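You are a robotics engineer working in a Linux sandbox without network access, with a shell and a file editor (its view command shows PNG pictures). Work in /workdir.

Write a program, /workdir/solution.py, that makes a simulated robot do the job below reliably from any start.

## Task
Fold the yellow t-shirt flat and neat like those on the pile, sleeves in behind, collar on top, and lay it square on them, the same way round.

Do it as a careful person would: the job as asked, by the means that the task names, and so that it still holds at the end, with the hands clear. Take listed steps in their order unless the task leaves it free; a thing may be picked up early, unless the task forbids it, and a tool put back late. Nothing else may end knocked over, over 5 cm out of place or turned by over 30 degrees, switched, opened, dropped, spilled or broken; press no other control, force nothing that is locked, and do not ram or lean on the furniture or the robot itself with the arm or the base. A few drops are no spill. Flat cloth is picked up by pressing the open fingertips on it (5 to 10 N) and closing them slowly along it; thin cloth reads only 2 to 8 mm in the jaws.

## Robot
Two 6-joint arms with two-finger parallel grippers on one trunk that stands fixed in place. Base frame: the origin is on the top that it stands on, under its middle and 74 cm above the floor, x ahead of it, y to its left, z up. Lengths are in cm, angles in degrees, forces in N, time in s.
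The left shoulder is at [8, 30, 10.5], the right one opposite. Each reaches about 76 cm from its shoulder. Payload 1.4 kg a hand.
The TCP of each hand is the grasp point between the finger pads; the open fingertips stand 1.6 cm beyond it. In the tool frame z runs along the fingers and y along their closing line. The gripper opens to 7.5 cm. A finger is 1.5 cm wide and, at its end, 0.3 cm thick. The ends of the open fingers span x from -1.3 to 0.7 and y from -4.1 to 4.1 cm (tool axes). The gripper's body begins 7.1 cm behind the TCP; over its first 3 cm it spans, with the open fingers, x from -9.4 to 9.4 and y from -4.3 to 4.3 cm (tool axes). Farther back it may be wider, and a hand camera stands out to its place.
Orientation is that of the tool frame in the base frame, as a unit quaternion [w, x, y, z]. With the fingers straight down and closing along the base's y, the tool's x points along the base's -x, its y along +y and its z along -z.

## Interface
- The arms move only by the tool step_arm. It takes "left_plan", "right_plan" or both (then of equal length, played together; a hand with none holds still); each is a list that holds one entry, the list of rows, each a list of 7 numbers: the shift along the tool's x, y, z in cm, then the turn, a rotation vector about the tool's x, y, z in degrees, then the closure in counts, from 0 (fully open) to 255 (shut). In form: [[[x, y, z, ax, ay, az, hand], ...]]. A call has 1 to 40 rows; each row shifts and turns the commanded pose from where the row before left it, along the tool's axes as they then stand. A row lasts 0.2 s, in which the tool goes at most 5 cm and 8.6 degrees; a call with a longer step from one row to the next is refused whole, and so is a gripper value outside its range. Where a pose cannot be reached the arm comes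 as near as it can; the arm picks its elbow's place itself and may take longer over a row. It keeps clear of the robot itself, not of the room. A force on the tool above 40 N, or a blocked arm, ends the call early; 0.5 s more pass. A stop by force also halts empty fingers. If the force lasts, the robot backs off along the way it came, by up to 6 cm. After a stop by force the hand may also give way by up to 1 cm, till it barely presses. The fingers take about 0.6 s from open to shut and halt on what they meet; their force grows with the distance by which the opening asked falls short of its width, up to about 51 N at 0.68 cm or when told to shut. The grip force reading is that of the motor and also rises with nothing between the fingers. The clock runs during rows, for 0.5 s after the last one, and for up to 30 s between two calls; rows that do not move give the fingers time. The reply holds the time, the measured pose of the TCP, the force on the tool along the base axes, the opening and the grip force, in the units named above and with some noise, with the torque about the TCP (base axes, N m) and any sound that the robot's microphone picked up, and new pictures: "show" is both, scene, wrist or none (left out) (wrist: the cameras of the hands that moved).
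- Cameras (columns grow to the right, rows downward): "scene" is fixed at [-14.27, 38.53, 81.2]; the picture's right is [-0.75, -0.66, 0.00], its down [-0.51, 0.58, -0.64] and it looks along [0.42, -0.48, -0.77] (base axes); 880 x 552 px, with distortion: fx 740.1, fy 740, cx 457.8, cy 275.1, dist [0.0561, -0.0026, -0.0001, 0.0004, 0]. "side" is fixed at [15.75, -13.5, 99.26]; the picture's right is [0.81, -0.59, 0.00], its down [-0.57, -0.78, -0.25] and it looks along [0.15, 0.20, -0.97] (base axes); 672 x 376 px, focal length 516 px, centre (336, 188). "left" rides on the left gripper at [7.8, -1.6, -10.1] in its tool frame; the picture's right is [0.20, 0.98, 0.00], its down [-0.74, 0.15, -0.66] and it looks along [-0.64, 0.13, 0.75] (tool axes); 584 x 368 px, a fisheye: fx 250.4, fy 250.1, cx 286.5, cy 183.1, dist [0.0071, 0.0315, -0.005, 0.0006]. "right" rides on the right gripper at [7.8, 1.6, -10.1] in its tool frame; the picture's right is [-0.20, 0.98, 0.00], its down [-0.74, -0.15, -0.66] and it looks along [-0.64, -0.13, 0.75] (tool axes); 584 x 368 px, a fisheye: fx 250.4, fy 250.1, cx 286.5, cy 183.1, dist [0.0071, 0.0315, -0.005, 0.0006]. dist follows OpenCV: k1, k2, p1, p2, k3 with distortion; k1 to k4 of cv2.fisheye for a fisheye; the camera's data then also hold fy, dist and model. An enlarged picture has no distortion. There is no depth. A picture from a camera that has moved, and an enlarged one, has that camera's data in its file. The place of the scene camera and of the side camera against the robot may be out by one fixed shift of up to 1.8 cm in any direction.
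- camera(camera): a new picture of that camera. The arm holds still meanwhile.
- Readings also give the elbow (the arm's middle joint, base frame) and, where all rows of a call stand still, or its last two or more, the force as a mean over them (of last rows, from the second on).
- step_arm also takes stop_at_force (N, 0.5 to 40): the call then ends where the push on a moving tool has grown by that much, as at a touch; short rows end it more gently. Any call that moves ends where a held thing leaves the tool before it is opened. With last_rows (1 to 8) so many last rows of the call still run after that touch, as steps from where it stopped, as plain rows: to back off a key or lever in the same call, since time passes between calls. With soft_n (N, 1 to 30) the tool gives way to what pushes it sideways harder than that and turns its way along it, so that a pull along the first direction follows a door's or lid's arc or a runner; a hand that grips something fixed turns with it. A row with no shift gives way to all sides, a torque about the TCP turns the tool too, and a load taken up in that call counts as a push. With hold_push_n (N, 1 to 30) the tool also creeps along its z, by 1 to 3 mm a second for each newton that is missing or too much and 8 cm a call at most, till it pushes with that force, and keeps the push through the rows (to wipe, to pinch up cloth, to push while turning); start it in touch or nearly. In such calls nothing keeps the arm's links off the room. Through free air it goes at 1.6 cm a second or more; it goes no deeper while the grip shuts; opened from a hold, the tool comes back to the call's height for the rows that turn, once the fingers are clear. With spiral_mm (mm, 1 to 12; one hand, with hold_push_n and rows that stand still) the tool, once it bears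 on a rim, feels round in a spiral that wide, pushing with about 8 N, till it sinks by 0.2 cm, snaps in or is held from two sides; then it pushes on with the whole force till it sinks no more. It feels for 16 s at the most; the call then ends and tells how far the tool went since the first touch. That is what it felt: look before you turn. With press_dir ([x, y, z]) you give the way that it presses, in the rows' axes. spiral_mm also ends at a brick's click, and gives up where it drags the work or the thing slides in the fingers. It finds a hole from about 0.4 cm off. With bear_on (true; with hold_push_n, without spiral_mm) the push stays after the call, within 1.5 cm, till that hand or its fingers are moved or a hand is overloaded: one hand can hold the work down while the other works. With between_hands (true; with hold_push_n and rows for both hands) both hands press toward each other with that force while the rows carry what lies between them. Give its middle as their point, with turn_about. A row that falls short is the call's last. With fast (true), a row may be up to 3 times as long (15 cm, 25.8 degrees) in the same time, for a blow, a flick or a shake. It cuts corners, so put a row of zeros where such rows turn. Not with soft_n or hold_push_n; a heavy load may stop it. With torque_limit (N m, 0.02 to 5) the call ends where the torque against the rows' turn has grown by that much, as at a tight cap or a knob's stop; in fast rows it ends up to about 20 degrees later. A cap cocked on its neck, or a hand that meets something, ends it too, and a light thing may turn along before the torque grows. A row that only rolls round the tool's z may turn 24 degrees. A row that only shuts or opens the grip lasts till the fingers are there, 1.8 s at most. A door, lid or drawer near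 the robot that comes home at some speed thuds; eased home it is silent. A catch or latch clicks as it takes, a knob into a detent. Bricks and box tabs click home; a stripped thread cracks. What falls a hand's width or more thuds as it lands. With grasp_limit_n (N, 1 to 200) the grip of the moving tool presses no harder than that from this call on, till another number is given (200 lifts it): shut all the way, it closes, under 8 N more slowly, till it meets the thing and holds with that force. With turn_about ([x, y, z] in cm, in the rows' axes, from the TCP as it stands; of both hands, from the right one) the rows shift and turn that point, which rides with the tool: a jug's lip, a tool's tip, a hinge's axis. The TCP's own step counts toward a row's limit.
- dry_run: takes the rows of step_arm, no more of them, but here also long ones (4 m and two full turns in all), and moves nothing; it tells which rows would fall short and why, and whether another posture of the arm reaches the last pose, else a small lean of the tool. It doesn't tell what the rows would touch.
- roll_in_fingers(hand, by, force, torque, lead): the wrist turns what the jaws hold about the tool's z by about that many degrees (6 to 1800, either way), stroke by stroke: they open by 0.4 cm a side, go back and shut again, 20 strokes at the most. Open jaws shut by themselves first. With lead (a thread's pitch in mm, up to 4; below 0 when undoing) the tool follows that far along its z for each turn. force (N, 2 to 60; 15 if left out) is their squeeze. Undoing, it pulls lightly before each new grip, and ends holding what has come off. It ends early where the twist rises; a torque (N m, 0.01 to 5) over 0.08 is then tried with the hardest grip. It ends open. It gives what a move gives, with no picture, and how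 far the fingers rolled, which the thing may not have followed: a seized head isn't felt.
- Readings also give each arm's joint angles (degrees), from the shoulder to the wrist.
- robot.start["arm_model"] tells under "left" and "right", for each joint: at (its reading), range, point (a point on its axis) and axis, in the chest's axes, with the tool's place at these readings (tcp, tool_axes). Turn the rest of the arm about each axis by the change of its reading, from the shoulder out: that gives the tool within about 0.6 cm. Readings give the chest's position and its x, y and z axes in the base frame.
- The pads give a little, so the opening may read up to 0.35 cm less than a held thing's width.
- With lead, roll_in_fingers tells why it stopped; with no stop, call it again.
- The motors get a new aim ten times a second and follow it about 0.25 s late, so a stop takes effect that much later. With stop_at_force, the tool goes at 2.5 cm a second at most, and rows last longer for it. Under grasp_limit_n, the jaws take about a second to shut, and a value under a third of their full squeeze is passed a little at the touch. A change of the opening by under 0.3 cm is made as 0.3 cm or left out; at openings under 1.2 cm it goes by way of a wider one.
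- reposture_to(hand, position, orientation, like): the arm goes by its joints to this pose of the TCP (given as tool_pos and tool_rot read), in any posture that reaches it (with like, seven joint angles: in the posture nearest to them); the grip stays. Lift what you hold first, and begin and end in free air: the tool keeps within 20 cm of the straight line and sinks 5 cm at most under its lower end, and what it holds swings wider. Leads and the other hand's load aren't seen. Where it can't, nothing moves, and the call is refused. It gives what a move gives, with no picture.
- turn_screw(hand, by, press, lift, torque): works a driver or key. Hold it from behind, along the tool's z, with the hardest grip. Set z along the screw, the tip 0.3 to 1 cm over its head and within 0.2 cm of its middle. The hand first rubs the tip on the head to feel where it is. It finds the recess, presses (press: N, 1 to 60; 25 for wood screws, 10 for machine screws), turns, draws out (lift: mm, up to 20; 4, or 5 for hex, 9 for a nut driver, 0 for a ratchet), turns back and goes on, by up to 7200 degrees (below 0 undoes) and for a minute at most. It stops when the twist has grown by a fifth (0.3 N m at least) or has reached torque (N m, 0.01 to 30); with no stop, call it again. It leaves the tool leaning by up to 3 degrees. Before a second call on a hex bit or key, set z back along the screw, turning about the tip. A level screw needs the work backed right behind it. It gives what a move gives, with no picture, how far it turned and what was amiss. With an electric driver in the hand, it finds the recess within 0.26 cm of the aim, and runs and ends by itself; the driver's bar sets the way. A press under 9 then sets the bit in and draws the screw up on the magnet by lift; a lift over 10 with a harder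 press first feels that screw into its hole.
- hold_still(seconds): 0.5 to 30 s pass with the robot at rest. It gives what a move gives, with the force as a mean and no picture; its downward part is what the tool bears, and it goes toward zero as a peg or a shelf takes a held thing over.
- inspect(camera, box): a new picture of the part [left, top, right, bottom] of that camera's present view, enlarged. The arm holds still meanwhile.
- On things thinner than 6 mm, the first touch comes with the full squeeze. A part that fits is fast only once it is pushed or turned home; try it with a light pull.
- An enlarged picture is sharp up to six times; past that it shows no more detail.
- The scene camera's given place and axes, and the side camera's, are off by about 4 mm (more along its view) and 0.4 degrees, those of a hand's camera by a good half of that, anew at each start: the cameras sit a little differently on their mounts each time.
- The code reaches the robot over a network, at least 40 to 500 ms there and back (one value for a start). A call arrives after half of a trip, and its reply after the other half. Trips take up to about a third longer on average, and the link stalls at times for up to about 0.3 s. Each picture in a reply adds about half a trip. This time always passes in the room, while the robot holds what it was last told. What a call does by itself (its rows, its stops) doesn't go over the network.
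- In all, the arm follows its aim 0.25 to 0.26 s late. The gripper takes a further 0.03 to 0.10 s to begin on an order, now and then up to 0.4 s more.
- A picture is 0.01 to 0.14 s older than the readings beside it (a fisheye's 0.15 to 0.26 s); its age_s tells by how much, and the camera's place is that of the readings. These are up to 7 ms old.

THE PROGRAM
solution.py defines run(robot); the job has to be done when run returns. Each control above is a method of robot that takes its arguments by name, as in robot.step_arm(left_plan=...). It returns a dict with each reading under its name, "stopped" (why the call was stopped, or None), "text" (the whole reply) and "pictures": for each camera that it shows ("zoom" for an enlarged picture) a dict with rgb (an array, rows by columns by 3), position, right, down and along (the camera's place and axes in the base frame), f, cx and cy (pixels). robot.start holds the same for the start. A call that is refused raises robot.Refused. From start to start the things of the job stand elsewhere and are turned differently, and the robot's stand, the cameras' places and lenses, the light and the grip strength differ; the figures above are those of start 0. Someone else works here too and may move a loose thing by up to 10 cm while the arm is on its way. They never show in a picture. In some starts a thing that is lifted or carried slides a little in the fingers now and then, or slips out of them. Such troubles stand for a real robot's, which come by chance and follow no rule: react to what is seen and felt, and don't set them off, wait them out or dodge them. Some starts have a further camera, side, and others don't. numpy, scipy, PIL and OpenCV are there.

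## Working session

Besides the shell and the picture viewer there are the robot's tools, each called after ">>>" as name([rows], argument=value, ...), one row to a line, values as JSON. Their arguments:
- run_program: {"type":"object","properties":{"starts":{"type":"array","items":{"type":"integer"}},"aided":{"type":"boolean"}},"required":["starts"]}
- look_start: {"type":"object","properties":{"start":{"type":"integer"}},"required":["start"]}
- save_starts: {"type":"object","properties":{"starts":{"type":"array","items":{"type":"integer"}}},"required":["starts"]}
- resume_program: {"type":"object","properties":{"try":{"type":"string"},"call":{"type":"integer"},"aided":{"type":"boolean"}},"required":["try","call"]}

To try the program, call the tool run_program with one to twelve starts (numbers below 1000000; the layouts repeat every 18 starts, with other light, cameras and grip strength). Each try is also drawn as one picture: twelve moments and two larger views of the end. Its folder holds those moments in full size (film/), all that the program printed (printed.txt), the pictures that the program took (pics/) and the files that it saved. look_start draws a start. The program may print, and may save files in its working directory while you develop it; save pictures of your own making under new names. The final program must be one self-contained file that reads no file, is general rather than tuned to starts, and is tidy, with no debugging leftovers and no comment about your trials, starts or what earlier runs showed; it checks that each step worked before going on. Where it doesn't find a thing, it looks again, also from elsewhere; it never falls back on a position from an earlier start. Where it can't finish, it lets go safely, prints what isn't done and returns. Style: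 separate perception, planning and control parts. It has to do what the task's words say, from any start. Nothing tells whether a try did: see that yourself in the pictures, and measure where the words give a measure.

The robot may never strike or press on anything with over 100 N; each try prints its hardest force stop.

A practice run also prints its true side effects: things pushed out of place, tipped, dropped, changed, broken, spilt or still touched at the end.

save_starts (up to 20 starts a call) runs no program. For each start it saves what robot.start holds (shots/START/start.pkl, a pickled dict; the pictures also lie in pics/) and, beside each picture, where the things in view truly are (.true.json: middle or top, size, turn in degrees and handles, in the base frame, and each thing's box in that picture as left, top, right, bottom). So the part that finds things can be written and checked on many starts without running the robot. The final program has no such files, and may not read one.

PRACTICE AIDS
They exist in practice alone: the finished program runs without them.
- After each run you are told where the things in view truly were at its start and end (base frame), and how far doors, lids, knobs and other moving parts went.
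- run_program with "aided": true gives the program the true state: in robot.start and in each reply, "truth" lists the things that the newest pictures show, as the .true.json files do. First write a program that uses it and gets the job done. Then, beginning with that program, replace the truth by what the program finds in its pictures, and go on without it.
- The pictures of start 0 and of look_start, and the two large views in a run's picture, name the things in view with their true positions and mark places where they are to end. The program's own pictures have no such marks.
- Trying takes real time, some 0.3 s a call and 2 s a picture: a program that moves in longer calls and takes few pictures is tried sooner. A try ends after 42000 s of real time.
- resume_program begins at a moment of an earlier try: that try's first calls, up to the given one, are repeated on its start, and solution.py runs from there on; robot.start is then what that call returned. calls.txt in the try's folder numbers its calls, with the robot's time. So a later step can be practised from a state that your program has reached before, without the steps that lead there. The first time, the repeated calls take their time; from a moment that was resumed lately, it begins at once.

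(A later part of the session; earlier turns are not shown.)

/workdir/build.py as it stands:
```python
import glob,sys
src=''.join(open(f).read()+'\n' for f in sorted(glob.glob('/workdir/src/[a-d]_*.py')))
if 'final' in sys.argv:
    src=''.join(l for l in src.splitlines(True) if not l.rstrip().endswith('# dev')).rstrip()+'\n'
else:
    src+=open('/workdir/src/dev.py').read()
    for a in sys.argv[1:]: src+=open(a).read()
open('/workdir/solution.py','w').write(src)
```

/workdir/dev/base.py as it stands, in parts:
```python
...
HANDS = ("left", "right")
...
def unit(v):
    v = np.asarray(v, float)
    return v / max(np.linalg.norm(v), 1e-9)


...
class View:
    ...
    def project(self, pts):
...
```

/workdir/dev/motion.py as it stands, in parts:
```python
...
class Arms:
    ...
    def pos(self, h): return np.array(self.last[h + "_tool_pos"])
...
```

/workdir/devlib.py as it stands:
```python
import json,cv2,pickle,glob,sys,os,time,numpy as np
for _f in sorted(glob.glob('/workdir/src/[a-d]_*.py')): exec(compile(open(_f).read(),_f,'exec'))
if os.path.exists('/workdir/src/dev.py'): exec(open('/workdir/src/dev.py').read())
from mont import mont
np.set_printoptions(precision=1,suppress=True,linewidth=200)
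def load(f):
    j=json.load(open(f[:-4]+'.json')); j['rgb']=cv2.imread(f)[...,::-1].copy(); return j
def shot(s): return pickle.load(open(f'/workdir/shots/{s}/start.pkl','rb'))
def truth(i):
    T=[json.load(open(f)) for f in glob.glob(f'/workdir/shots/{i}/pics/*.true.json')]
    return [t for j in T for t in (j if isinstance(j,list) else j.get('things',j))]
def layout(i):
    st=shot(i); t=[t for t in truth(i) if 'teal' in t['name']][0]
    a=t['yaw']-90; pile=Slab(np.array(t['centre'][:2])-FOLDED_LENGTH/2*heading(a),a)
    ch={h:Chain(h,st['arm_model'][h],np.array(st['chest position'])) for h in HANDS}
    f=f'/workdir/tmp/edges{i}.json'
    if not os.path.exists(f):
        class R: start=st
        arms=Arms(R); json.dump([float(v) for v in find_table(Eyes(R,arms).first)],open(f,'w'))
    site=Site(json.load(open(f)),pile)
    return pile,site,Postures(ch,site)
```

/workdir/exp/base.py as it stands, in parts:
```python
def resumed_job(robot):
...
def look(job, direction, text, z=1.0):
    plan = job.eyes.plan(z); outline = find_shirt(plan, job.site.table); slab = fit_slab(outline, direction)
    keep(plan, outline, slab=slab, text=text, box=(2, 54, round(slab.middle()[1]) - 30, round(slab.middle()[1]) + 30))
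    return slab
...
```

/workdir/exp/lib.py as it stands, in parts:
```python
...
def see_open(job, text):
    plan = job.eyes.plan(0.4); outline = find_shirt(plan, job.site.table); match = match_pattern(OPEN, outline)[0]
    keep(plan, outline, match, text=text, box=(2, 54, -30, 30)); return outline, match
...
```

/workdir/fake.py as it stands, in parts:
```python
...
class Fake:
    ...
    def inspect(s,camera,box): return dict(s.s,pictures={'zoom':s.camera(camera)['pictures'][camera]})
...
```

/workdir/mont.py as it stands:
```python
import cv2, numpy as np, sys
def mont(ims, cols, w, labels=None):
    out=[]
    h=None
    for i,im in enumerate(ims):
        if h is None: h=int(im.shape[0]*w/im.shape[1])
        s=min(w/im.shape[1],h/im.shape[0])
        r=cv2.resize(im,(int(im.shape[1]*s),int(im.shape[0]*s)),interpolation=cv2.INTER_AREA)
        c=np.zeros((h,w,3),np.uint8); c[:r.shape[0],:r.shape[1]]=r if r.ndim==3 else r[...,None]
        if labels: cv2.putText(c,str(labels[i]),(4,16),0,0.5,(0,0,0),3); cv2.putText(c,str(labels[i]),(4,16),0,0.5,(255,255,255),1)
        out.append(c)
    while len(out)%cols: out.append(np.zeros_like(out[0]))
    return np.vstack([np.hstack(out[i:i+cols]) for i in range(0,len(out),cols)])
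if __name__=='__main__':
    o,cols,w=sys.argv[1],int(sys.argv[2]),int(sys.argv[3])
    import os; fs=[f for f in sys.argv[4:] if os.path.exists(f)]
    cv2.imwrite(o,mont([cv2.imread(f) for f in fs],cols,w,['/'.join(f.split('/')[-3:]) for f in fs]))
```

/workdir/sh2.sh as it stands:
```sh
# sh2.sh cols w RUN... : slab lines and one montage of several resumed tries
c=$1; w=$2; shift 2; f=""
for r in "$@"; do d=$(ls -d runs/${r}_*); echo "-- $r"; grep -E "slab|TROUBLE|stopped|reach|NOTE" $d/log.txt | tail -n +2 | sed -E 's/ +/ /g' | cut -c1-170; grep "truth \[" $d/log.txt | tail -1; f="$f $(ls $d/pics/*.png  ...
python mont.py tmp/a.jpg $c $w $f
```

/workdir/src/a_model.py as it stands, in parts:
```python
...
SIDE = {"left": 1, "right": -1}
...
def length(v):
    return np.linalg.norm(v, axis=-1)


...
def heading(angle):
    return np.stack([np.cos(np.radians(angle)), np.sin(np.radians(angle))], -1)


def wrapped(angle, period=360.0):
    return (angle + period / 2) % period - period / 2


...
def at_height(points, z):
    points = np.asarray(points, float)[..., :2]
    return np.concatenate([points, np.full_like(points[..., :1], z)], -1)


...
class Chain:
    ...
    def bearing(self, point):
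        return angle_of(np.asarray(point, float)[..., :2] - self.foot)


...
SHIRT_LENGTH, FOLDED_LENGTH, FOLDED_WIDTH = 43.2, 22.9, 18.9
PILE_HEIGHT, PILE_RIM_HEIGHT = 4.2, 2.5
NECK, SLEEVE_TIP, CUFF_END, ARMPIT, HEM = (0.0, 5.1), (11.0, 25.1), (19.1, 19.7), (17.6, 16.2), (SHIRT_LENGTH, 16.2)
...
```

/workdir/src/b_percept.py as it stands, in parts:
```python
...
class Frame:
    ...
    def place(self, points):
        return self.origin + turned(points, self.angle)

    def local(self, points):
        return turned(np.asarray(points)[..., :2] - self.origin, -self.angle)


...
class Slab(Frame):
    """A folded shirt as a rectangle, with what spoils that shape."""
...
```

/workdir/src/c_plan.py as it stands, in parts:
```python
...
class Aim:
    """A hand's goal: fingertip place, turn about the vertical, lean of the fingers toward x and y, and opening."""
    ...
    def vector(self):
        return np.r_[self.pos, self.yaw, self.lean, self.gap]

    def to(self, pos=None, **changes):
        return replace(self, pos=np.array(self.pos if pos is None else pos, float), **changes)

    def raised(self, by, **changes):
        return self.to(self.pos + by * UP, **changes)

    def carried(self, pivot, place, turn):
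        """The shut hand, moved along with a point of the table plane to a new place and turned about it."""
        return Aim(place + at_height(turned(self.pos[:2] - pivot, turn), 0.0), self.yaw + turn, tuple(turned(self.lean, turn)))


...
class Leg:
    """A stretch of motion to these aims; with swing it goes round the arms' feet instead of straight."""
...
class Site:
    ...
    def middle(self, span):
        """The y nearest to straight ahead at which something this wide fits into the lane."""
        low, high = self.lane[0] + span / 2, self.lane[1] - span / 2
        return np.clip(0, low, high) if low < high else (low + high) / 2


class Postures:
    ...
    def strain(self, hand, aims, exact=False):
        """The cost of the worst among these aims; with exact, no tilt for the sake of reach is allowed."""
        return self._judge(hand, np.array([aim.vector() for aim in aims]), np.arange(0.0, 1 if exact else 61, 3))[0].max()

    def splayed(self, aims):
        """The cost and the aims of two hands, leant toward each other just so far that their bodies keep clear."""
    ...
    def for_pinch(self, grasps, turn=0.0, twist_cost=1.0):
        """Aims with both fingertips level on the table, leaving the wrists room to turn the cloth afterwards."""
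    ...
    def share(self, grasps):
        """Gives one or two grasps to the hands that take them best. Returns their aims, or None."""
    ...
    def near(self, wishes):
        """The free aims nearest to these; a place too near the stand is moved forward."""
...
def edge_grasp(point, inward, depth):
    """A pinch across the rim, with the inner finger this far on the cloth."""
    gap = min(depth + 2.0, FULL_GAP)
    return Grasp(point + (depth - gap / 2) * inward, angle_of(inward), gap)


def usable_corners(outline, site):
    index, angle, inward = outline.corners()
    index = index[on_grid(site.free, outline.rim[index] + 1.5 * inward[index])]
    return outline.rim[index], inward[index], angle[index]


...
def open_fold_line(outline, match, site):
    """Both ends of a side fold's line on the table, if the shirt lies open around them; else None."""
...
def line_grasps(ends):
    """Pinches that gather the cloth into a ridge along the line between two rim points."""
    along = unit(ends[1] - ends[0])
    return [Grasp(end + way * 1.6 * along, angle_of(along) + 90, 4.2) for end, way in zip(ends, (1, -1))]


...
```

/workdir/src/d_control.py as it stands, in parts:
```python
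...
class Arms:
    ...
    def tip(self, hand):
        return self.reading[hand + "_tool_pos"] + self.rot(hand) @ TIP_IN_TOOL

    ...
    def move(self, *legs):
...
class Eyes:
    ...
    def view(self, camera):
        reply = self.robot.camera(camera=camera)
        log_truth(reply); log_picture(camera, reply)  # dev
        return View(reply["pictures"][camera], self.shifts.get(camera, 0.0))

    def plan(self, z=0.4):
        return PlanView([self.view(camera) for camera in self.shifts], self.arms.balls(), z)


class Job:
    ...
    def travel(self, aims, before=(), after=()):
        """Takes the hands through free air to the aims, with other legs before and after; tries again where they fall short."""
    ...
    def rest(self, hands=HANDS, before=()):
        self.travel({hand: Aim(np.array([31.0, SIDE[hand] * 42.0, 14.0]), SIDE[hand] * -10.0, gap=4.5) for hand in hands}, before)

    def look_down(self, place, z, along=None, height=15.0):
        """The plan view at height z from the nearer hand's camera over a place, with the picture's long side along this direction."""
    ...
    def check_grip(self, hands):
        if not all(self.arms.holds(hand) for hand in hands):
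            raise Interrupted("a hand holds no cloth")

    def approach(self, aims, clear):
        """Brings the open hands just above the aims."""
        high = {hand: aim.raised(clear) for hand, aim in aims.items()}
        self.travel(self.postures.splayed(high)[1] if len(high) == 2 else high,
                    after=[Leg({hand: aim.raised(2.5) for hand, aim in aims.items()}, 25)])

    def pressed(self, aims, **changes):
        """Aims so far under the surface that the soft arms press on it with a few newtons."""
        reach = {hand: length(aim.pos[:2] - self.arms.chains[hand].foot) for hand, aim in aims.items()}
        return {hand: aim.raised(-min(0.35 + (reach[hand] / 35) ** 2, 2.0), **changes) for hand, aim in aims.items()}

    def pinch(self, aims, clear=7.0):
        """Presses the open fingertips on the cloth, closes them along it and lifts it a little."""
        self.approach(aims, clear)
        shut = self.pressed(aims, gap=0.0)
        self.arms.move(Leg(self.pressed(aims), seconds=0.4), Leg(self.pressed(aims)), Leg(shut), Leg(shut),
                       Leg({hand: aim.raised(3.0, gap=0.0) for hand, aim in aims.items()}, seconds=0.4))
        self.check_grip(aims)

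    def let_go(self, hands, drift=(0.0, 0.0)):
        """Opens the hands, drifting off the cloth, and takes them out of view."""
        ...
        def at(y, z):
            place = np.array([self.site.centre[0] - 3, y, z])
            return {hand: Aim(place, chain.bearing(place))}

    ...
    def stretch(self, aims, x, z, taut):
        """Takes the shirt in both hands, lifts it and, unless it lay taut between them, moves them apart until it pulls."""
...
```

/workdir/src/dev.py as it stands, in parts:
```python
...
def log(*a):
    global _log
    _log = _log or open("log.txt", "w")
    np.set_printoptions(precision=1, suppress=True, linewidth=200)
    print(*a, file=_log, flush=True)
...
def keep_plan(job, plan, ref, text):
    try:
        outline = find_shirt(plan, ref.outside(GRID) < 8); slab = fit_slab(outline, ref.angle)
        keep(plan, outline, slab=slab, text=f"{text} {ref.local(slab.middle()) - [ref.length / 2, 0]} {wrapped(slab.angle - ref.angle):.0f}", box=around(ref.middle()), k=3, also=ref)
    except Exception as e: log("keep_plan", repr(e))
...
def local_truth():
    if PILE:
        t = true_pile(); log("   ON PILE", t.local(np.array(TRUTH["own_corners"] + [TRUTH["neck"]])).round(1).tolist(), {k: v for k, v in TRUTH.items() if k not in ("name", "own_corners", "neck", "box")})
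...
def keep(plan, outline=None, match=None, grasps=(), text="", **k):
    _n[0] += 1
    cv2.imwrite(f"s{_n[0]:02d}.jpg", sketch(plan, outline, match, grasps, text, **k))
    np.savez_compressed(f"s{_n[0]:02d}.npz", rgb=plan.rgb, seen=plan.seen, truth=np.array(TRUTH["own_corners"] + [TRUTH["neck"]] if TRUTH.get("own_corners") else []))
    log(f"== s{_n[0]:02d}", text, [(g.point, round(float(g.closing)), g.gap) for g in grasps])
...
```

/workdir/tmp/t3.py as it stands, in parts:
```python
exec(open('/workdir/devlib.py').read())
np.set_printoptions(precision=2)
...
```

View /workdir/tmp/a.jpg

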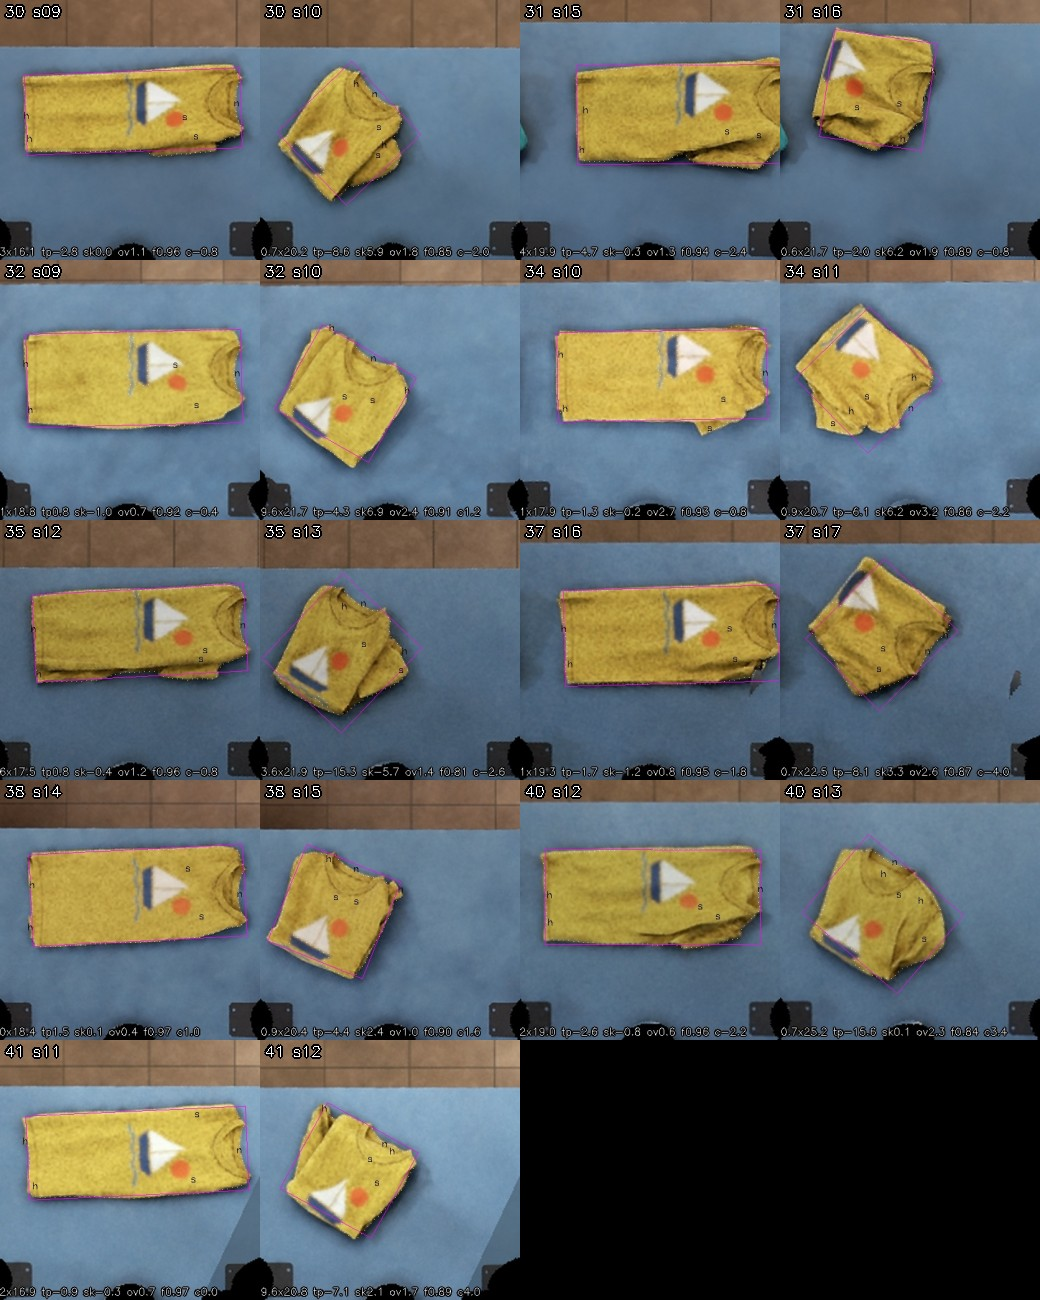

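```bash
cd /workdir && cat >> exp/lib.py <<'EOF'
def lay_first(job, outline, match, x=15.5):
    aims = job.postures.share(line_grasps(open_fold_line(outline, match, job.site)))
    job.stretch(aims, 33.0, 41.0, True); at = job.abreast
    shake = [Leg(at(33, 33)), Leg(at(33, 42))]
    job.arms.move(*shake, *shake, Leg(at(50, 38), 35), Leg(at(50, 33), 25), Leg(at(x + 14, 16), 30), Leg(at(x + 3, 4), 25), Leg(at(x, 1.5), 15))
    job.let_go(HANDS, (-0.8, 0))
def flip_side(job, outline, match, out=22.5, fold=9.3, loop=1.5):
    side = np.sign(match.local(np.array([60.0, 0]))[1])
    points, inward, _ = usable_corners(outline, job.site)
    i = np.argmin(length(points - match.place([SHIRT_LENGTH, side * HEM[1]])))
    d = -side * heading(match.angle + 90)
    top = match.place([13.0, side * out]); j = np.argmin(length(outline.rim - top))
    grasps = [edge_grasp(outline.rim[j], d, 3.5), edge_grasp(points[i] - 2.0 * heading(match.angle), d, 3.0)]
    keep(job.eyes.plan(0.4), outline, match, grasps, "grasps", box=(2, 54, -30, 30))
    aims = job.postures.share(grasps)
    run = {h: 2 * (abs(match.local(a.pos)[1]) - fold) - loop - 2.5 for h, a in aims.items()}
    log("NOTE", [a.vector() for a in aims.values()], run)
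    job.pinch(aims)
    P = lambda s, z, l=0: job.postures.near({h: a.to(at_height(a.pos[:2] + s * run[h] * d, 1.8 + z * run[h]), gap=0.0, lean=tuple(-l * d)) for h, a in aims.items()})
    job.arms.move(Leg(P(0.25, 0.3), 14), Leg(P(0.6, 0.35, 5), 14), Leg(P(1, 0, 20), 12))
    job.let_go(HANDS, 1.5 * d)
    return look(job, match.angle, "strip", 1.0)
def flip_hem(job, strip, hand="left", depth=4.0, high=7.0, short=3.0):
    d = -heading(strip.angle)
    cost, aims = job.postures.for_pinch({hand: edge_grasp(strip.place([strip.length, 0]), d, depth)}, twist_cost=3.0)
    job.pinch(aims); a = aims[hand]
    P = lambda x, z, l=0: {hand: a.to(at_height(strip.place([x, 0]), z), gap=0.0, lean=tuple(-l * d))}
    job.arms.move(Leg(P(strip.length - 9, high), 14), Leg(P(22, high + 2), 14))
    job.eyes.view(hand)
    job.arms.move(Leg(P(short + depth + 6, high), 14), Leg(P(short + depth, 2.5, 10), 12))
    job.eyes.view(hand)
    job.let_go([hand], 2.0 * d)
    return look(job, strip.angle, "packet", 1.6)
EOF
cat > exp/a.py <<'EOF'
def run(robot):
    job = resumed_job(robot)
    lay_first(job, *see_open(job, "open"))
    strip = flip_side(job, *see_open(job, "first"))
    flip_hem(job, strip)
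EOF
python build.py exp/base.py exp/lib.py exp/a.py;  python fake.py 8 /workdir/runs/022_start26/s01.npz,/workdir/runs/022_start26/s01.npz,strip,strip 2>&1 | tail
```

```text
(no output)
```

>>> resume_program(try="010_start26", call=52, aided=true)

```text
start 26: the program ran to its end; ended at 145 s after 29 calls; force stops 0; side effects: none; picture: runs/027_start26/film.png
truly, at the start (base frame, cm): yellow t-shirt middle [21.7, 1.7, 3.6], its own corners (two of the hem, then the upper outer ends) [[22.6, 2.3, 2.4], [22.3, 3.1, 0.1], [18.5, -1.9, 0.1], [22.9, 11.9, 0.1]], the middle of its top edge [15.6, 5.2, 0.5], 18% lying open; folded teal t-shirt middle [29.6, 50.5, 3.1], turned 111.0 degrees; folded red t-shirt middle [29.4, 51.2, 1.0], turned 108.0 degrees
truly, at the end (base frame, cm): yellow t-shirt middle [26.0, -6.9, 1.4], its own corners (two of the hem, then the upper outer ends) [[24.6, -14.1, 2.9], [28.9, -14.5, 2.4], [22.1, -11.0, 2.8], [31.2, -11.6, 0.5]], the middle of its top edge [26.4, -20.0, 0.2], 28% lying open; folded teal t-shirt middle [29.6, 50.5, 3.1], turned 111.0 degrees; folded red t-shirt middle [29.4, 51.2, 1.0], turned 108.0 degrees; sun cap middle [-8.0, 59.0, 4.7], turned 160.0 degrees
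```

```bash
cd /workdir && bash sh2.sh 3 440 027
```

```text
-- 027
NOTE [array([ 38.3, 17.9, 0. , -88.6, 0. , -0. , 5. ]), array([ 46.2, -9.4, 0. , 101.4, -0. , 0. , 5.5])] {'left': np.float64(8.393264891920392), 'right': np.float64(22.7
 slab [ 25.7 -22.5] 90.4 strip 42.8x17.2 tp0.5 sk-0.1 ov0.7 f0.98 c-1.0
 slab [ 26.1 -20.6] 91.5 packet 23.9x17.1 tp-0.5 sk0.4 ov0.3 f0.96 c-0.2
      truth [[24.6, -14.1, 2.9], [28.9, -14.5, 2.4], [22.1, -11.0, 2.8], [31.2, -11.6, 0.5]] neck [26.4, -20.0, 0.2] open 0.28 top 6.0
```

View /workdir/tmp/a.jpg

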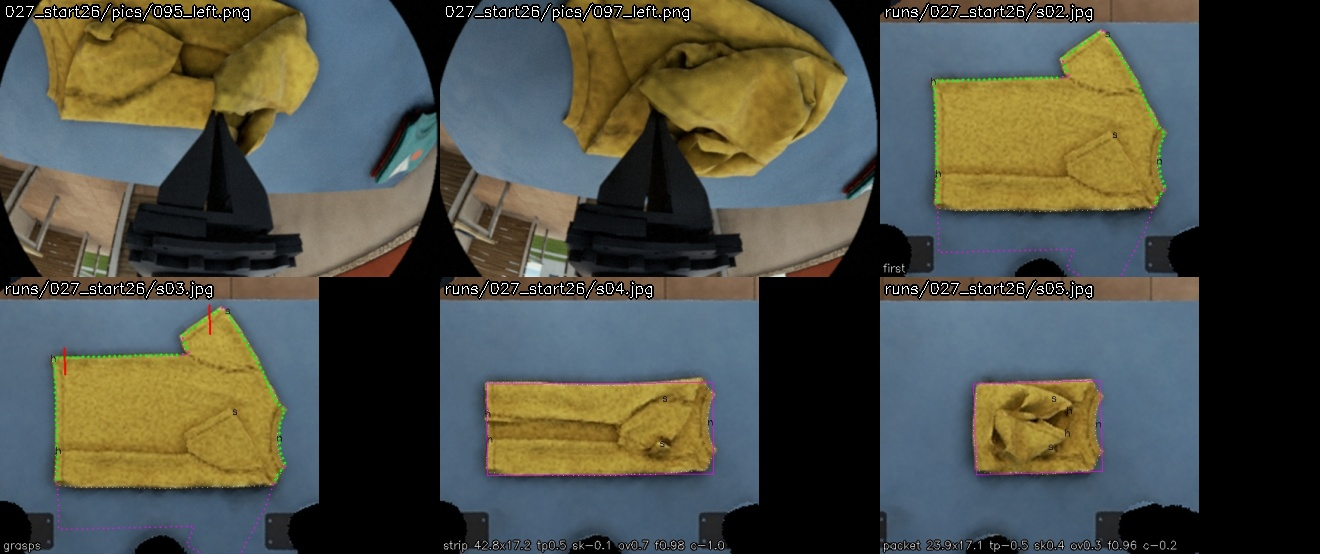

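```bash
cd /workdir && cat > tmp/e.py <<'EOF'
exec(open('/workdir/devlib.py').read())
pile,site,P=layout(8)
def test(strip,inset=3.0):
    d=-heading(strip.angle); out=[]
    grasps=[edge_grasp(strip.place([strip.length,s*(strip.width/2-inset)]),d,3.5) for s in (1,-1)]
    for hands in (HANDS,HANDS[::-1]):
        cost,aims=P.for_pinch(dict(zip(hands,grasps)),twist_cost=2.0)
        if not aims: out.append('   none'); continue
        piv=strip.place([strip.length-1,0])
        path=[P.splayed({h:a.carried(piv,at_height(strip.place([x,0]),z),0) for h,a in aims.items()}) for x,z in((35,8),(22,12),(10,8),(5,2.5))]
        out.append(f"{cost:4.0f} y{[int(a.yaw) for a in aims.values()]} l{[int(length(np.array(a.lean))) for a in aims.values()]} p{[int(min(c,999)) for c,_ in path]}")
    return out
for cx,cy in((26,0),(26,-6),(33,0),(33,-6)):
  for ang in (50,70,90,110,130):
    print(cx,cy,ang,*test(Slab(np.array([cx,cy])-21.5*heading(ang),ang,43,19)),sep=' | ')
EOF
python tmp/e.py
```

```text
26 | 0 | 50 |  112 y[-40, 99] l[0, 45] p[0, 0, 13, 999] |  144 y[-39, 180] l[22, 45] p[999, 999, 999, 999]
26 | 0 | 70 |  132 y[-19, 109] l[0, 45] p[1, 1, 1, 1] |  177 y[-50, 19] l[22, 45] p[1, 999, 3, 1]
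26 | 0 | 90 |  132 y[0, 39] l[37, 45] p[2, 999, 4, 5] |  114 y[0, 39] l[7, 45] p[4, 3, 13, 999]
26 | 0 | 110 |  105 y[-170, 30] l[37, 22] p[999, 999, 999, 999] |   91 y[20, 39] l[45, 22] p[17, 8, 9, 15]
26 | 0 | 130 |  184 y[-130, -20] l[22, 22] p[7, 999, 999, 999] |   40 y[39, 39] l[45, 0] p[29, 4, 999, 999]
26 | -6 | 50 |   64 y[-39, 150] l[37, 7] p[6, 8, 999, 999] |  120 y[-40, 169] l[22, 45] p[999, 999, 999, 16]
26 | -6 | 70 |   52 y[-20, 160] l[45, 14] p[8, 999, 999, 999] |  131 y[-19, 190] l[22, 45] p[26, 999, 33, 999]
26 | -6 | 90 |   46 y[0, 180] l[30, 0] p[999, 999, 999, 999] |   65 y[0, 19] l[7, 37] p[14, 5, 25, 999]
26 | -6 | 110 |  110 y[19, -20] l[7, 15] p[999, 17, 999, 999] |   23 y[19, 19] l[29, 7] p[28, 7, 11, 14]
26 | -6 | 130 |  150 y[-140, -10] l[22, 30] p[999, 999, 999, 999] |  136 y[39, 190] l[44, 22] p[9, 999, 999, 999]
33 | 0 | 50 |  233 y[-40, 29] l[22, 37] p[1, 1, 1, 13] |    none
33 | 0 | 70 |  121 y[-19, 20] l[37, 45] p[2, 2, 3, 3] |  103 y[-20, 180] l[22, 45] p[999, 13, 26, 29]
33 | 0 | 90 |  125 y[0, 39] l[37, 45] p[2, 2, 2, 2] |  125 y[40, 10] l[0, 30] p[2, 3, 6, 7]
33 | 0 | 110 |  129 y[20, 60] l[37, 45] p[3, 2, 5, 4] |   27 y[20, 19] l[7, 37] p[0, 4, 9, 10]
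33 | 0 | 130 |  194 y[-120, 90] l[22, 30] p[13, 999, 20, 13] |   30 y[40, 39] l[44, 0] p[3, 10, 999, 999]
33 | -6 | 50 |  233 y[-39, 30] l[22, 37] p[1, 1, 1, 7] |  323 y[0, 170] l[30, 37] p[16, 17, 999, 999]
33 | -6 | 70 |  121 y[-20, 20] l[37, 45] p[2, 2, 2, 3] |   77 y[-19, 170] l[22, 45] p[11, 14, 31, 49]
33 | -6 | 90 |  129 y[0, 40] l[45, 44] p[1, 1, 2, 999] |   66 y[10, 10] l[0, 45] p[0, 6, 12, 999]
33 | -6 | 110 |   89 y[-150, 10] l[30, 22] p[13, 999, 999, 999] |   23 y[20, 20] l[22, 15] p[3, 9, 14, 17]
33 | -6 | 130 |  145 y[40, -20] l[0, 15] p[999, 999, 999, 999] |   42 y[40, 40] l[45, 0] p[2, 10, 999, 999]
```

```bash
cd /workdir && cat > tmp/e.py <<'EOF'
exec(open('/workdir/devlib.py').read())
pile,site,P=layout(8)
def test(strip,inset=2.7):
    d=-heading(strip.angle); out=[]
    grasps=[edge_grasp(strip.place([strip.length,s*(strip.width/2-inset)]),d,3.5) for s in (1,-1)]
    aims={h:Aim(at_height(g.point,0),strip.angle-90,gap=g.gap) for h,g in zip(HANDS[::-1],grasps)}
    piv=strip.place([strip.length-1,0])
    path=[P.splayed({h:a.carried(piv,at_height(strip.place([x,0]),z),0) for h,a in aims.items()}) for x,z in((42,0),(35,8),(22,12),(10,8),(5,2.5),(2,5))]
    return ' '.join('%3d'%c if c<999 else '  -' for c,_ in path)+'  L'+' '.join('%d/%d'%tuple(np.array(a.lean)@heading(strip.angle-90) for a in path[i][1].values()) for i in (0,4))
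for cx in (22,26,30):
  for cy in (2,-2,-6):
    print(cx,cy,*[test(Slab(np.array([cx,cy])-21.5*heading(ang),ang,43,19)).ljust(40) for ang in (90,100,110,120)],sep=' | ')
EOF
python tmp/e.py
```

```text
22 | 2 |   -   -   -  18  13  18  L0/0 -6/42      |   -   -   -   9  10  18  L0/0 0/42       |   -  10   -   9  15  20  L0/0 -30/18     |   -  14  18   8  16  18  L0/0 -30/18    
22 | -2 |   -  32   -  15  20  25  L0/0 -30/18     |   -   6   -  13  21  27  L0/0 -42/0      |   -  18  18  11  28  23  L0/0 -42/6      |   -   -   7  13  29  16  L0/0 -36/12    
22 | -6 |   -   7   -  18  29   -  L0/0 -36/0      |   -  24  19  16  34   -  L0/0 -35/-6     |   6   -   9  18  32  28  L-30/0 -42/-12  |  21   -   8  19  24  17  L-36/0 -42/0   
26 | 2 |   -   -  28  14  16  19  L0/0 -12/42     |   -  24  30  13  14  20  L0/0 -6/42      |   -   6  22  10  12  17  L0/0 -12/30     |   -  13   8  10  12  15  L0/0 -12/30    
26 | -2 |   -  31  33  18  19  28  L0/0 -18/36     |   -   7  26  15  21  21  L0/0 -35/6      |  24   9  10  13  22  18  L-36/24 -29/12  |  10   -   9  12  18  16  L-30/6 -24/18  
26 | -6 |   -   8  29  21   -   -  L0/0 0/0        |  16  16  15  19  24   -  L-12/30 -35/-12 |   6   -  10  17  19  21  L-24/6 -30/0    |   -   -   9  14  15  16  L0/0 -24/6     
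30 | 2 |   -   -  15  20  21  22  L0/0 -18/42     |   -  21  16  17  18  21  L0/0 -11/42     |   -   7   9  14  15  19  L0/0 -6/42      |  17   7   9  11  15  16  L-30/24 -6/42  
30 | -2 |   -   -  21  21  22  34  L0/0 -18/42     |   -   8  14  18  23  34  L0/0 -30/17     |  12   6  11  16  19  21  L-12/29 -24/18  |   7  18   9  13  16  18  L-30/6 -12/36  
30 | -6 |   -   8  21  25  41   -  L0/0 -24/36     |   6   9  16  22  30   -  L-17/11 -30/11  |   6  16  13  18  26  21  L-18/12 -24/18  |  16  19  10  15  17  19  L-42/0 -12/29  
```

```bash
cd /workdir && cat >> exp/lib.py <<'EOF'
def shove(job, slab, goal, x, z=0.6, text="shoved"):
    at, to = slab.place([x, 0]), goal.place([x, 0]); hand = "left" if at[1] > 0 else "right"
    turn = wrapped(goal.angle - slab.angle); ch = job.arms.chains[hand]; b = ch.bearing(at)
    yaw = b + wrapped(slab.angle + turn / 2 - b, 180) - turn / 2
    a = {hand: Aim(at_height(at, z), yaw, gap=7.5)}
    b = {hand: Aim(at_height(to + unit(to - at), z), yaw + turn * 1.1, gap=7.5)}
    job.approach({hand: a[hand].raised(2.5)}, 7)
    job.arms.move(Leg(job.pressed(a), seconds=0.6), Leg(job.pressed(b), 12, seconds=abs(turn) / 50), Leg(job.pressed(b), seconds=0.2))
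    job.rest([hand], [Leg({hand: b[hand].raised(6)}, 20)])
    return look(job, goal.angle, text, 1.0)
def flip_hem(job, strip, depth=3.2, inset=2.5, high=8.0, short=4.5):
    d = -heading(strip.angle)
    grasps = [edge_grasp(strip.place([strip.length, s * (strip.width / 2 - inset)]), d, depth) for s in (1, -1)]
    cost, aims = job.postures.splayed({h: Aim(at_height(g.point, 0), strip.angle - 90, gap=g.gap) for h, g in zip(HANDS[::-1], grasps)})
    piv = strip.place([strip.length - 0.6, 0])
    path = [job.postures.splayed({h: a.carried(piv, at_height(strip.place([x, 0]), z), 0) for h, a in aims.items()}) for x, z in ((strip.length - 9, high), (22, high + 2), (short + depth + 6, high), (short + depth, 2.5))]
    log("NOTE", cost, [a.vector() for a in aims.values()], [c for c, _ in path])
    job.pinch(aims)
    job.arms.move(*(Leg(p, 14) for _, p in path[:2]))
    job.eyes.view("right")
    job.arms.move(*(Leg(p, 14) for _, p in path[2:]))
    job.eyes.view("right")
    job.let_go(HANDS, 2.0 * d)
    return look(job, strip.angle, "packet", 1.6)
EOF
cat > exp/a.py <<'EOF'
def run(robot):
    job = resumed_job(robot)
    strip = look(job, 90.0, "strip")
    strip = shove(job, strip, Slab(np.array([30.0, -4.0]) - 21.5 * heading(110), 110.0), 9.0)
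    flip_hem(job, strip)
EOF
python build.py exp/base.py exp/lib.py exp/a.py; tail -n +63 runs/027_start26/calls.txt | tr '\n' ';'; grep -E "^t=|slab" runs/027_start26/log.txt | cut -c1-40 | tr '\n' ';'
```

```text
63 115.5 s camera;64 115.6 s camera;65 116.0 s camera;66 116.1 s camera;67 118.5 s step_arm;68 125.6 s step_arm;69 128.6 s step_arm;70 131.4 s step_arm;71 131.4 s camera;72 131.6 s camera;73 133.4 s step_arm;74 136.2 s step_arm;75 138.6 s step_arm;76 138.8 s camera;77 141.0 s step_arm;78 141.1 s camera;79 144.7 s step_arm;80 144.8 s camera;81 144.9 s camera;t=97.8 rows 7 sim 3.7 real 2 ;t=104.8 rows 7 sim 7.0 real 82 ;t=107.0 rows 7 sim 2.2 real 26 ;t=112.6 rows 24 sim 5.6 real 50 ;t=115.3 rows 10 sim 2.7 real 12 ;t=118.5 rows 8 sim 3.2 real 2 ;t=125.6 rows 7 sim 7.1 real 61 ;t=128.6 rows 12 sim 3.0 real 23 ;t=131.4 rows 10 sim 2.8 real 13 ;   slab [ 25.7 -22.5] 90.4 strip 42.8x17;t=133.4 rows 5 sim 2.0 real 1 ;t=136.2 rows 7 sim 2.8 real 17 ;t=138.6 rows 9 sim 2.4 real 17 ;t=141.0 rows 8 sim 2.4 real 17 ;t=144.7 rows 13 sim 3.7 real 15 ;   slab [ 26.1 -20.6] 91.5 packet 23.9x1;
```

>>> resume_program(try="027_start26", call=70, aided=true)

```text
start 26: the program ran to its end; ended at 153 s after 19 calls; force stops 0; side effects: none; picture: runs/028_start26/film.png
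truly, at the start (base frame, cm): yellow t-shirt middle [21.7, 1.7, 3.6], its own corners (two of the hem, then the upper outer ends) [[22.6, 2.3, 2.4], [22.3, 3.1, 0.1], [18.5, -1.9, 0.1], [22.9, 11.9, 0.1]], the middle of its top edge [15.6, 5.2, 0.5], 18% lying open; folded teal t-shirt middle [29.6, 50.5, 3.1], turned 111.0 degrees; folded red t-shirt middle [29.4, 51.2, 1.0], turned 108.0 degrees
truly, at the end (base frame, cm): yellow t-shirt middle [32.9, -11.4, 1.2], its own corners (two of the hem, then the upper outer ends) [[35.2, -22.0, 1.3], [39.5, -18.7, 2.1], [31.0, -15.8, 2.0], [39.2, -12.0, 0.5]], the middle of its top edge [37.9, -21.6, 0.2], 27% lying open; folded teal t-shirt middle [29.6, 50.5, 3.1], turned 111.0 degrees; sun cap middle [-8.0, 59.0, 4.7], turned 160.0 degrees
```

```bash
cd /workdir && bash sh2.sh 4 400 028; grep aim runs/028_start26/log.txt | cut -c1-140
```

```text
-- 028
 slab [ 25.7 -22.5] 90.4 strip 42.8x17.2 tp0.6 sk-0.0 ov0.7 f0.98 c-1.0
 slab [ 38. -23.7] 110.3 shoved 43.0x17.2 tp-0.1 sk0.3 ov0.5 f0.98 c-0.6
NOTE 7.2 [array([ 29. , 18.2, 0. , 20.3, -22.5, -8.3, 5.2]), array([17.6, 14. , 0. , 20.3, 11.3, 4.2, 5.2])] [np.float64(3.1065079569748146), np.float64(6.9), np.float64(
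 slab [ 37.8 -22.2] 114.2 packet 21.5x17.5 tp-1.1 sk-1.0 ov0.3 f0.96 c0.0
      truth [[35.2, -22.0, 1.3], [39.5, -18.7, 2.1], [31.0, -15.8, 2.0], [39.2, -12.0, 0.5]] neck [37.9, -21.6, 0.2] open 0.27 top 4.2
    right aim [ 25.6 -13.5   5.6  90.4   0.    0.    7.5] err [-0.4 -0.5  0.4] w 7.5 F [0.8, 1.4, 0.0]
    right aim [ 35.2 -16.   -0.6 112.    0.    0.    7.5] err [-0.1  0.2  1.1] w 7.48 F [-5.1, -0.6, 5.6]
    right aim [ 31.  -42.   14.   10.    0.    0.    4.5] err [ 0.1 -0.5 -0.8] w 4.49 F [1.2, -0.8, -0.9]
    left aim [ 29.   18.2   2.5  20.3 -22.5  -8.3   5.2] err [-0.3  0.2  0.4] w 5.06 F [-0.5, 0.1, -0.1]
    right aim [17.6 14.   2.5 20.3 11.3  4.2  5.2] err [ 0.7  0.1 -0.3] w 5.08 F [0.1, -3.5, -2.0]
    left aim [ 29.   18.2   3.   20.3 -22.5  -8.3   0. ] err [-0.2 -0.2 -0.7] w 0.22 F [0.4, -1.1, -1.1]
    right aim [17.6 14.   3.  20.3 11.3  4.2  0. ] err [0.6 0.2 0.1] w 0.48 F [-0.5, -4.4, -1.6]
    left aim [ 36.1  -1.   10.   20.3 -22.5  -8.3   0. ] err [ 0.3 -0.2  0.5] w 0.22 F [-6.5, 2.5, -2.0]
    right aim [24.7 -5.2 10.  20.3 22.5  8.3  0. ] err [0.2 0.4 0.1] w 0.48 F [1.0, 2.5, 1.0]
    left aim [ 41.1 -14.4   2.5  20.3 -22.5  -8.3   0. ] err [-0.6  0.4  1.1] w 0.2 F [-5.0, 3.9, 0.0]
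    right aim [ 29.7 -18.6   2.5  20.3  28.1  10.4   0. ] err [0.2 0.3 0.4] w 0.48 F [1.3, 2.7, 1.7]
    left aim [ 31.   42.   14.  -10.    0.    0.    4.5] err [ 0.  -0.   0.2] w 4.51 F [0.5, 1.2, 0.3]
    right aim [ 31.  -42.   14.   10.    0.    0.    4.5] err [ 0.1  0.4 -0.2] w 4.38 F [-3.1, 1.4, -0.6]
```

View /workdir/tmp/a.jpg

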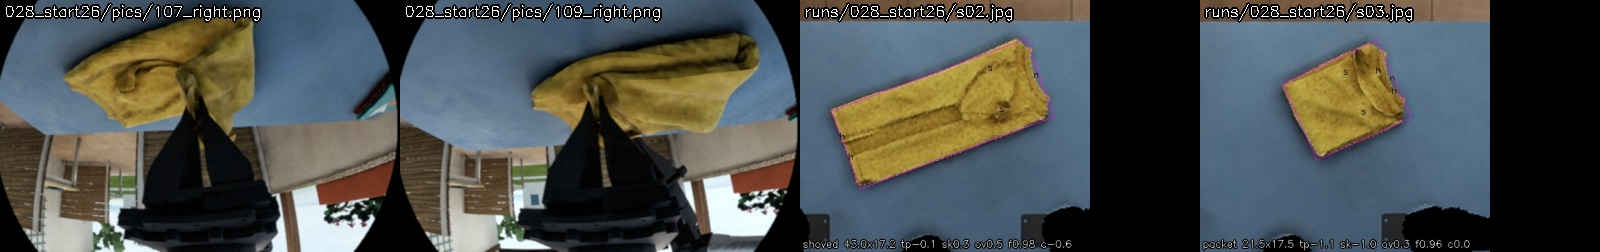

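```bash
cd /workdir && cat >> exp/lib.py <<'EOF'
def carry(job, packet, slant=45, deep=6.5, end_slant=15, tip=None):
    pile = job.pile; hand = "left" if pile.origin[1] > 0 else "right"; ch = job.arms.chains[hand]
    def aim(slab, q, x, z, s, g=0.0):
        b = ch.bearing(slab.middle())
        return Aim(at_height(slab.place([x, 0]), z), b + wrapped(slab.angle + q * SIDE[hand] - b), tuple(-s * heading(slab.angle)), g)
    def A(x, z, s=slant, g=0.0):
        return {hand: aim(packet, -90, packet.length - x - g / 2 * np.cos(np.radians(s)), z + g / 2 * np.sin(np.radians(s)), s, g)}
    def B(x, z, s, g=0.0):
        o = [aim(pile, 90, x, PILE_HEIGHT + z, s + c, g) for c in range(-40, 41, 5)]
        k = [job.postures.strain(hand, [a], exact=z < 3) + 0.4 * abs(c) for a, c in zip(o, range(-40, 41, 5))]
        log("   B", x, z, min(k), s - 40 + 5 * np.argmin(k)); return {hand: o[np.argmin(k)]}
    job.travel(A(-3, 9, g=7.5), after=[Leg(A(-3, 3.5, g=7.5), 12)])
    if tip is None:
        job.arms.move(Leg(A(-3, -0.8, g=7.5), 2.5))
        z0 = job.arms.tip(hand)[2] - A(-3, 0, g=7.5)[hand].pos[2] + 0.2; log("NOTE z0", z0)
    else: z0 = tip
    job.arms.move(Leg(A(-3, z0, g=7.5), 4), Leg(A(deep, z0, g=7.5), 6))
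    job.eyes.view(hand)
    job.arms.move(Leg(A(deep, 2.0), seconds=0.8), Leg(A(deep, 2.0)))
    job.eyes.view(hand)
    job.check_grip([hand])
    hold = 3.0; hang = packet.length - hold; x0 = (pile.length - packet.length) / 2
    lifting = [A(deep + 3, 9, slant / 2), A(deep + 8, hang - 1, 0), A(packet.length - 3, hang + 8, 0)]
    laying = [B(x0 + 1.5 + (hang - 1) * np.sin(np.radians(t)), 1.5 + (hang - 2) * np.cos(np.radians(t)), end_slant * t / 90) for t in (0, 25, 50, 70, 90)]
    route = job.postures.route({**job.arms.aim, **lifting[-1]}, B(x0, hang + 4, 0))
    job.arms.move(*(Leg(a, 14) for a in lifting), *(replace(leg, speed=20, seconds=1.6) for leg in route))
    job.eyes.view(hand)
    job.arms.move(*(Leg(a, 12) for a in laying))
    job.eyes.view(hand)
    x1 = x0 + hang + 0.5
    job.arms.move(Leg(B(x1 + 4, 2.2, end_slant, 5), seconds=0.6), Leg(B(x1 + 9, 3, end_slant, 5), 10), Leg(B(x1 + 9, 9, 0, 5), 20))
    keep_plan(job, job.look_down(pile.middle(), PILE_HEIGHT + 1.6, pile.angle + 90 * SIDE[hand], 12), pile, "laid"); local_truth()
    job.rest()
    v = job.eyes.view("scene"); p = v.project(at_height(pile.middle(), 5)).round()
    job.arms.robot.inspect(camera="scene", box=[int(max(p[0] - 190, 0)), int(max(p[1] - 130, 0)), int(p[0] + 190), int(p[1] + 130)])
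EOF
cat > exp/a.py <<'EOF'
def run(robot):
    job = resumed_job(robot)
    strip = look(job, 90.0, "strip")
    strip = shove(job, strip, Slab(np.array([30.0, -4.0]) - 21.5 * heading(110), 110.0), 9.0)
    packet = flip_hem(job, strip, short=7.0)
    carry(job, packet)
EOF
cat > tmp/e.py <<'EOF'
def run(robot):
    job = resumed_job(robot)
    carry(job, Slab(np.array([37.8,-22.2*np.sign(job.pile.origin[1])]),112*np.sign(job.pile.origin[1]),22.5,18))
EOF
python build.py exp/base.py exp/lib.py tmp/e.py; for i in $(seq 0 17); do echo -n "$i: "; python fake.py $i heap,piled,piled,piled 2>&1 | tail -4 | tr '\n' ';'; grep "   B" tmp/fake_start$i/log.txt | awk '{printf " %.0f/%.0f",$4,$5}'; echo; done; python build.py exp/base.py exp/lib.py exp/a.py
```

```text
0:  7/0 6/4 4/8 3/12 0/15 10/0 2/10 4/15 3/0
1: t 8.4 left REACH [18. 36. 28.] -22.0;t 15.2 left REACH [19. 36. 25.] -9.0; 13/0 7/4 4/8 3/12 0/15 0/-40 2/10 8/-5 2/0
2:  6/0 5/4 4/8 2/12 0/15 9/0 2/10 3/15 3/0
3:  7/0 6/4 4/8 4/12 2/10 11/0 6/0 6/15 4/0
4:  7/0 6/4 4/8 2/12 0/15 10/0 4/5 10/-10 3/-5
5:  6/0 5/4 4/8 2/12 0/15 9/0 0/15 2/15 2/0
6:  8/0 6/4 4/8 3/12 0/15 12/0 4/5 4/15 3/0
7:  6/0 6/4 3/8 0/12 0/15 10/0 0/15 0/15 0/0
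8:  7/0 6/4 5/8 4/12 4/5 11/0 6/0 6/15 4/0
9: t 24.0 right REACH [ -3. -56.   6.] -49.0;t 24.0 right STAND [ -3. -56.   6.] -6.3;t 26.2 right REACH [ -9. -56.  13.] -10.0;t 26.2 right STAND [ -9. -56.  13.] -4.4; 0/-40 0/-36 0/-32 0/-28 0/-25 0/-40 0/-25 0/-25 0/-40
10:  9/0 7/4 4/8 2/12 0/15 13/0 2/10 4/15 2/0
11: t 8.4 left REACH [15. 34. 28.] -38.0;t 16.0 left REACH [16. 34. 25.] -31.0; 0/-40 8/4 4/8 2/12 0/15 0/-40 0/15 6/0 1/0
12:  6/0 6/4 4/8 3/12 0/15 10/0 2/10 4/15 3/0
13: t 8.4 left REACH [19. 32. 28.] -6.0;t 14.6 left REACH [20. 32. 25.] -2.0; 17/-15 9/4 5/8 3/12 0/15 0/-40 2/10 6/0 2/0
14:  8/0 6/4 4/8 2/12 0/15 12/0 2/10 4/15 2/0
15:  8/0 6/4 4/8 3/12 0/15 12/0 2/10 4/15 2/0
16:  11/0 7/4 4/8 3/12 0/15 20/10 2/10 8/-5 2/0
17:  7/0 6/4 5/8 4/12 2/10 10/0 6/0 6/15 4/0
```

>>> resume_program(try="027_start26", call=70, aided=true)

```text
start 26: the program crashed; ended at 182 s after 35 calls; force stops 0; side effects: none; picture: runs/029_start26/film.png
truly, at the start (base frame, cm): yellow t-shirt middle [21.7, 1.7, 3.6], its own corners (two of the hem, then the upper outer ends) [[22.6, 2.3, 2.4], [22.3, 3.1, 0.1], [18.5, -1.9, 0.1], [22.9, 11.9, 0.1]], the middle of its top edge [15.6, 5.2, 0.5], 18% lying open; folded teal t-shirt middle [29.6, 50.5, 3.1], turned 111.0 degrees; folded red t-shirt middle [29.4, 51.2, 1.0], turned 108.0 degrees
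truly, at the end (base frame, cm): yellow t-shirt middle [35.2, 51.2, 5.7], its own corners (two of the hem, then the upper outer ends) [[33.3, 48.3, 4.3], [32.2, 52.3, 4.3], [34.5, 45.3, 4.5], [26.7, 51.8, 5.0]], the middle of its top edge [20.6, 49.3, 4.3], 29% lying open; folded teal t-shirt middle [29.6, 50.5, 3.1], turned 111.0 degrees; sun cap middle [-8.0, 59.0, 4.7], turned 160.0 degrees
Traceback (most recent call last):
  File "solution.py", line 1660, in run
    carry(job, packet)
    ~~~~~^^^^^^^^^^^^^
  File "solution.py", line 1654, in carry
    job.arms.robot.inspect(camera="scene", box=[int(max(p[0] - 190, 0)), int(max(p[1] - 130, 0)), int(p[0] + 190), int(p[1] + 130)])
    ~~~~~~~~~~~~~~~~~~~~~~^^^^^^^^^^^^^^^^^^^^^^^^^^^^^^^^^^^^^^^^^^^^^^^^^^^^^^^^^^^^^^^^^^^^^^^^^^^^^^^^^^^^^^^^^^^^^^^^^^^^^^^^^^
Refused: 783 is not a number from 0 to 552
```

```bash
cd /workdir && CAM="left|zoom" bash sh2.sh 4 400 029; grep "left aim" runs/029_start26/log.txt | tail -n +6 | cut -c1-140; grep "ON PILE" runs/029_start26/log.txt | cut -c1-400
```

```text
-- 029
 slab [ 25.7 -22.4] 90.4 strip 42.7x17.2 tp0.6 sk0.0 ov0.8 f0.98 c-1.2
 slab [ 37.9 -23.8] 110.2 shoved 43.0x17.2 tp-0.2 sk0.3 ov0.5 f0.98 c-0.8
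NOTE 7.2 [array([ 29. , 18.1, 0. , 20.2, -22.5, -8.3, 5.2]), array([17.6, 13.9, 0. , 20.2, 11.3, 4.1, 5.2])] [np.float64(3.548081596137168), np.float64(6.9), np.float64(9
 slab [ 37.9 -22.9] 114.3 packet 23.6x17.4 tp-0.9 sk-0.7 ov0.3 f0.96 c-0.2
NOTE z0 1.993828550633156
 slab [21.1 49. ] 17.1 laid [4.1 0.8] -4 25.3x16.9 tp3.4 sk0.5 ov1.2 f0.85 c1.0
      truth [[33.3, 48.3, 4.3], [32.2, 52.3, 4.3], [34.5, 45.3, 4.5], [26.7, 51.8, 5.0]] neck [20.6, 49.3, 4.3] open 0.29 top 8.3
    left aim [ 28.1  -1.    6.2  24.3  18.5 -41.    7.5] err [-0.5  0.1  0.3] w 7.5 F [0.5, 0.4, 2.0]
    left aim [ 28.1  -1.    1.9  24.3  18.5 -41.    7.5] err [-0.2 -0.1  2.6] w 7.48 F [-4.2, 13.2, 22.0]
    left aim [ 32.   -9.7   4.6  24.3  18.5 -41.    7.5] err [-0.1  0.3  0.3] w 7.5 F [-2.5, 2.9, -0.2]
    left aim [ 30.9  -7.3   2.   24.3  18.5 -41.    0. ] err [ 0.5 -1.2  1.4] w 0.88 F [0.4, -1.0, 2.4]
    left aim [ 18.6  46.3  28.8 111.    0.    0.    0. ] err [-0.2 -0.1  0.3] w 0.79 F [1.1, -1.1, 1.0]
    left aim [ 38.3  53.8   5.7 111.   -4.7  -1.8   0. ] err [-0.1  0.4  1. ] w 0.77 F [0.1, 0.0, 1.2]
    left aim [ 46.7  57.1  13.2 111.    0.    0.    5. ] err [-0.3  0.2 -0.7] w 4.99 F [3.0, 1.6, 3.4]
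    left aim [ 30.7  47.7  17.8 111.    5.4 -14.    7.5] err [-0.1  0.1  0.1] w 7.46 F [2.2, 0.8, 1.0]
    left aim [ 31.   42.   14.  -10.    0.    0.    4.5] err [ 0.3 -0.2  0.5] w 4.47 F [0.6, 1.8, 1.4]
   ON PILE [[14.1, -3.4], [14.5, 0.7], [14.2, -6.6], [9.2, 2.3], [2.6, 2.1]] {'centre': [35.2, 51.2, 5.7], 'corners': [[17.9, 54.2, 4.6], [23.8, 40.2, 4.3], [46.3, 45.9, 4.8], [42.8, 61.3, 4.3]], 'top_z': 8.3, 'lies_open': 0.29}
```

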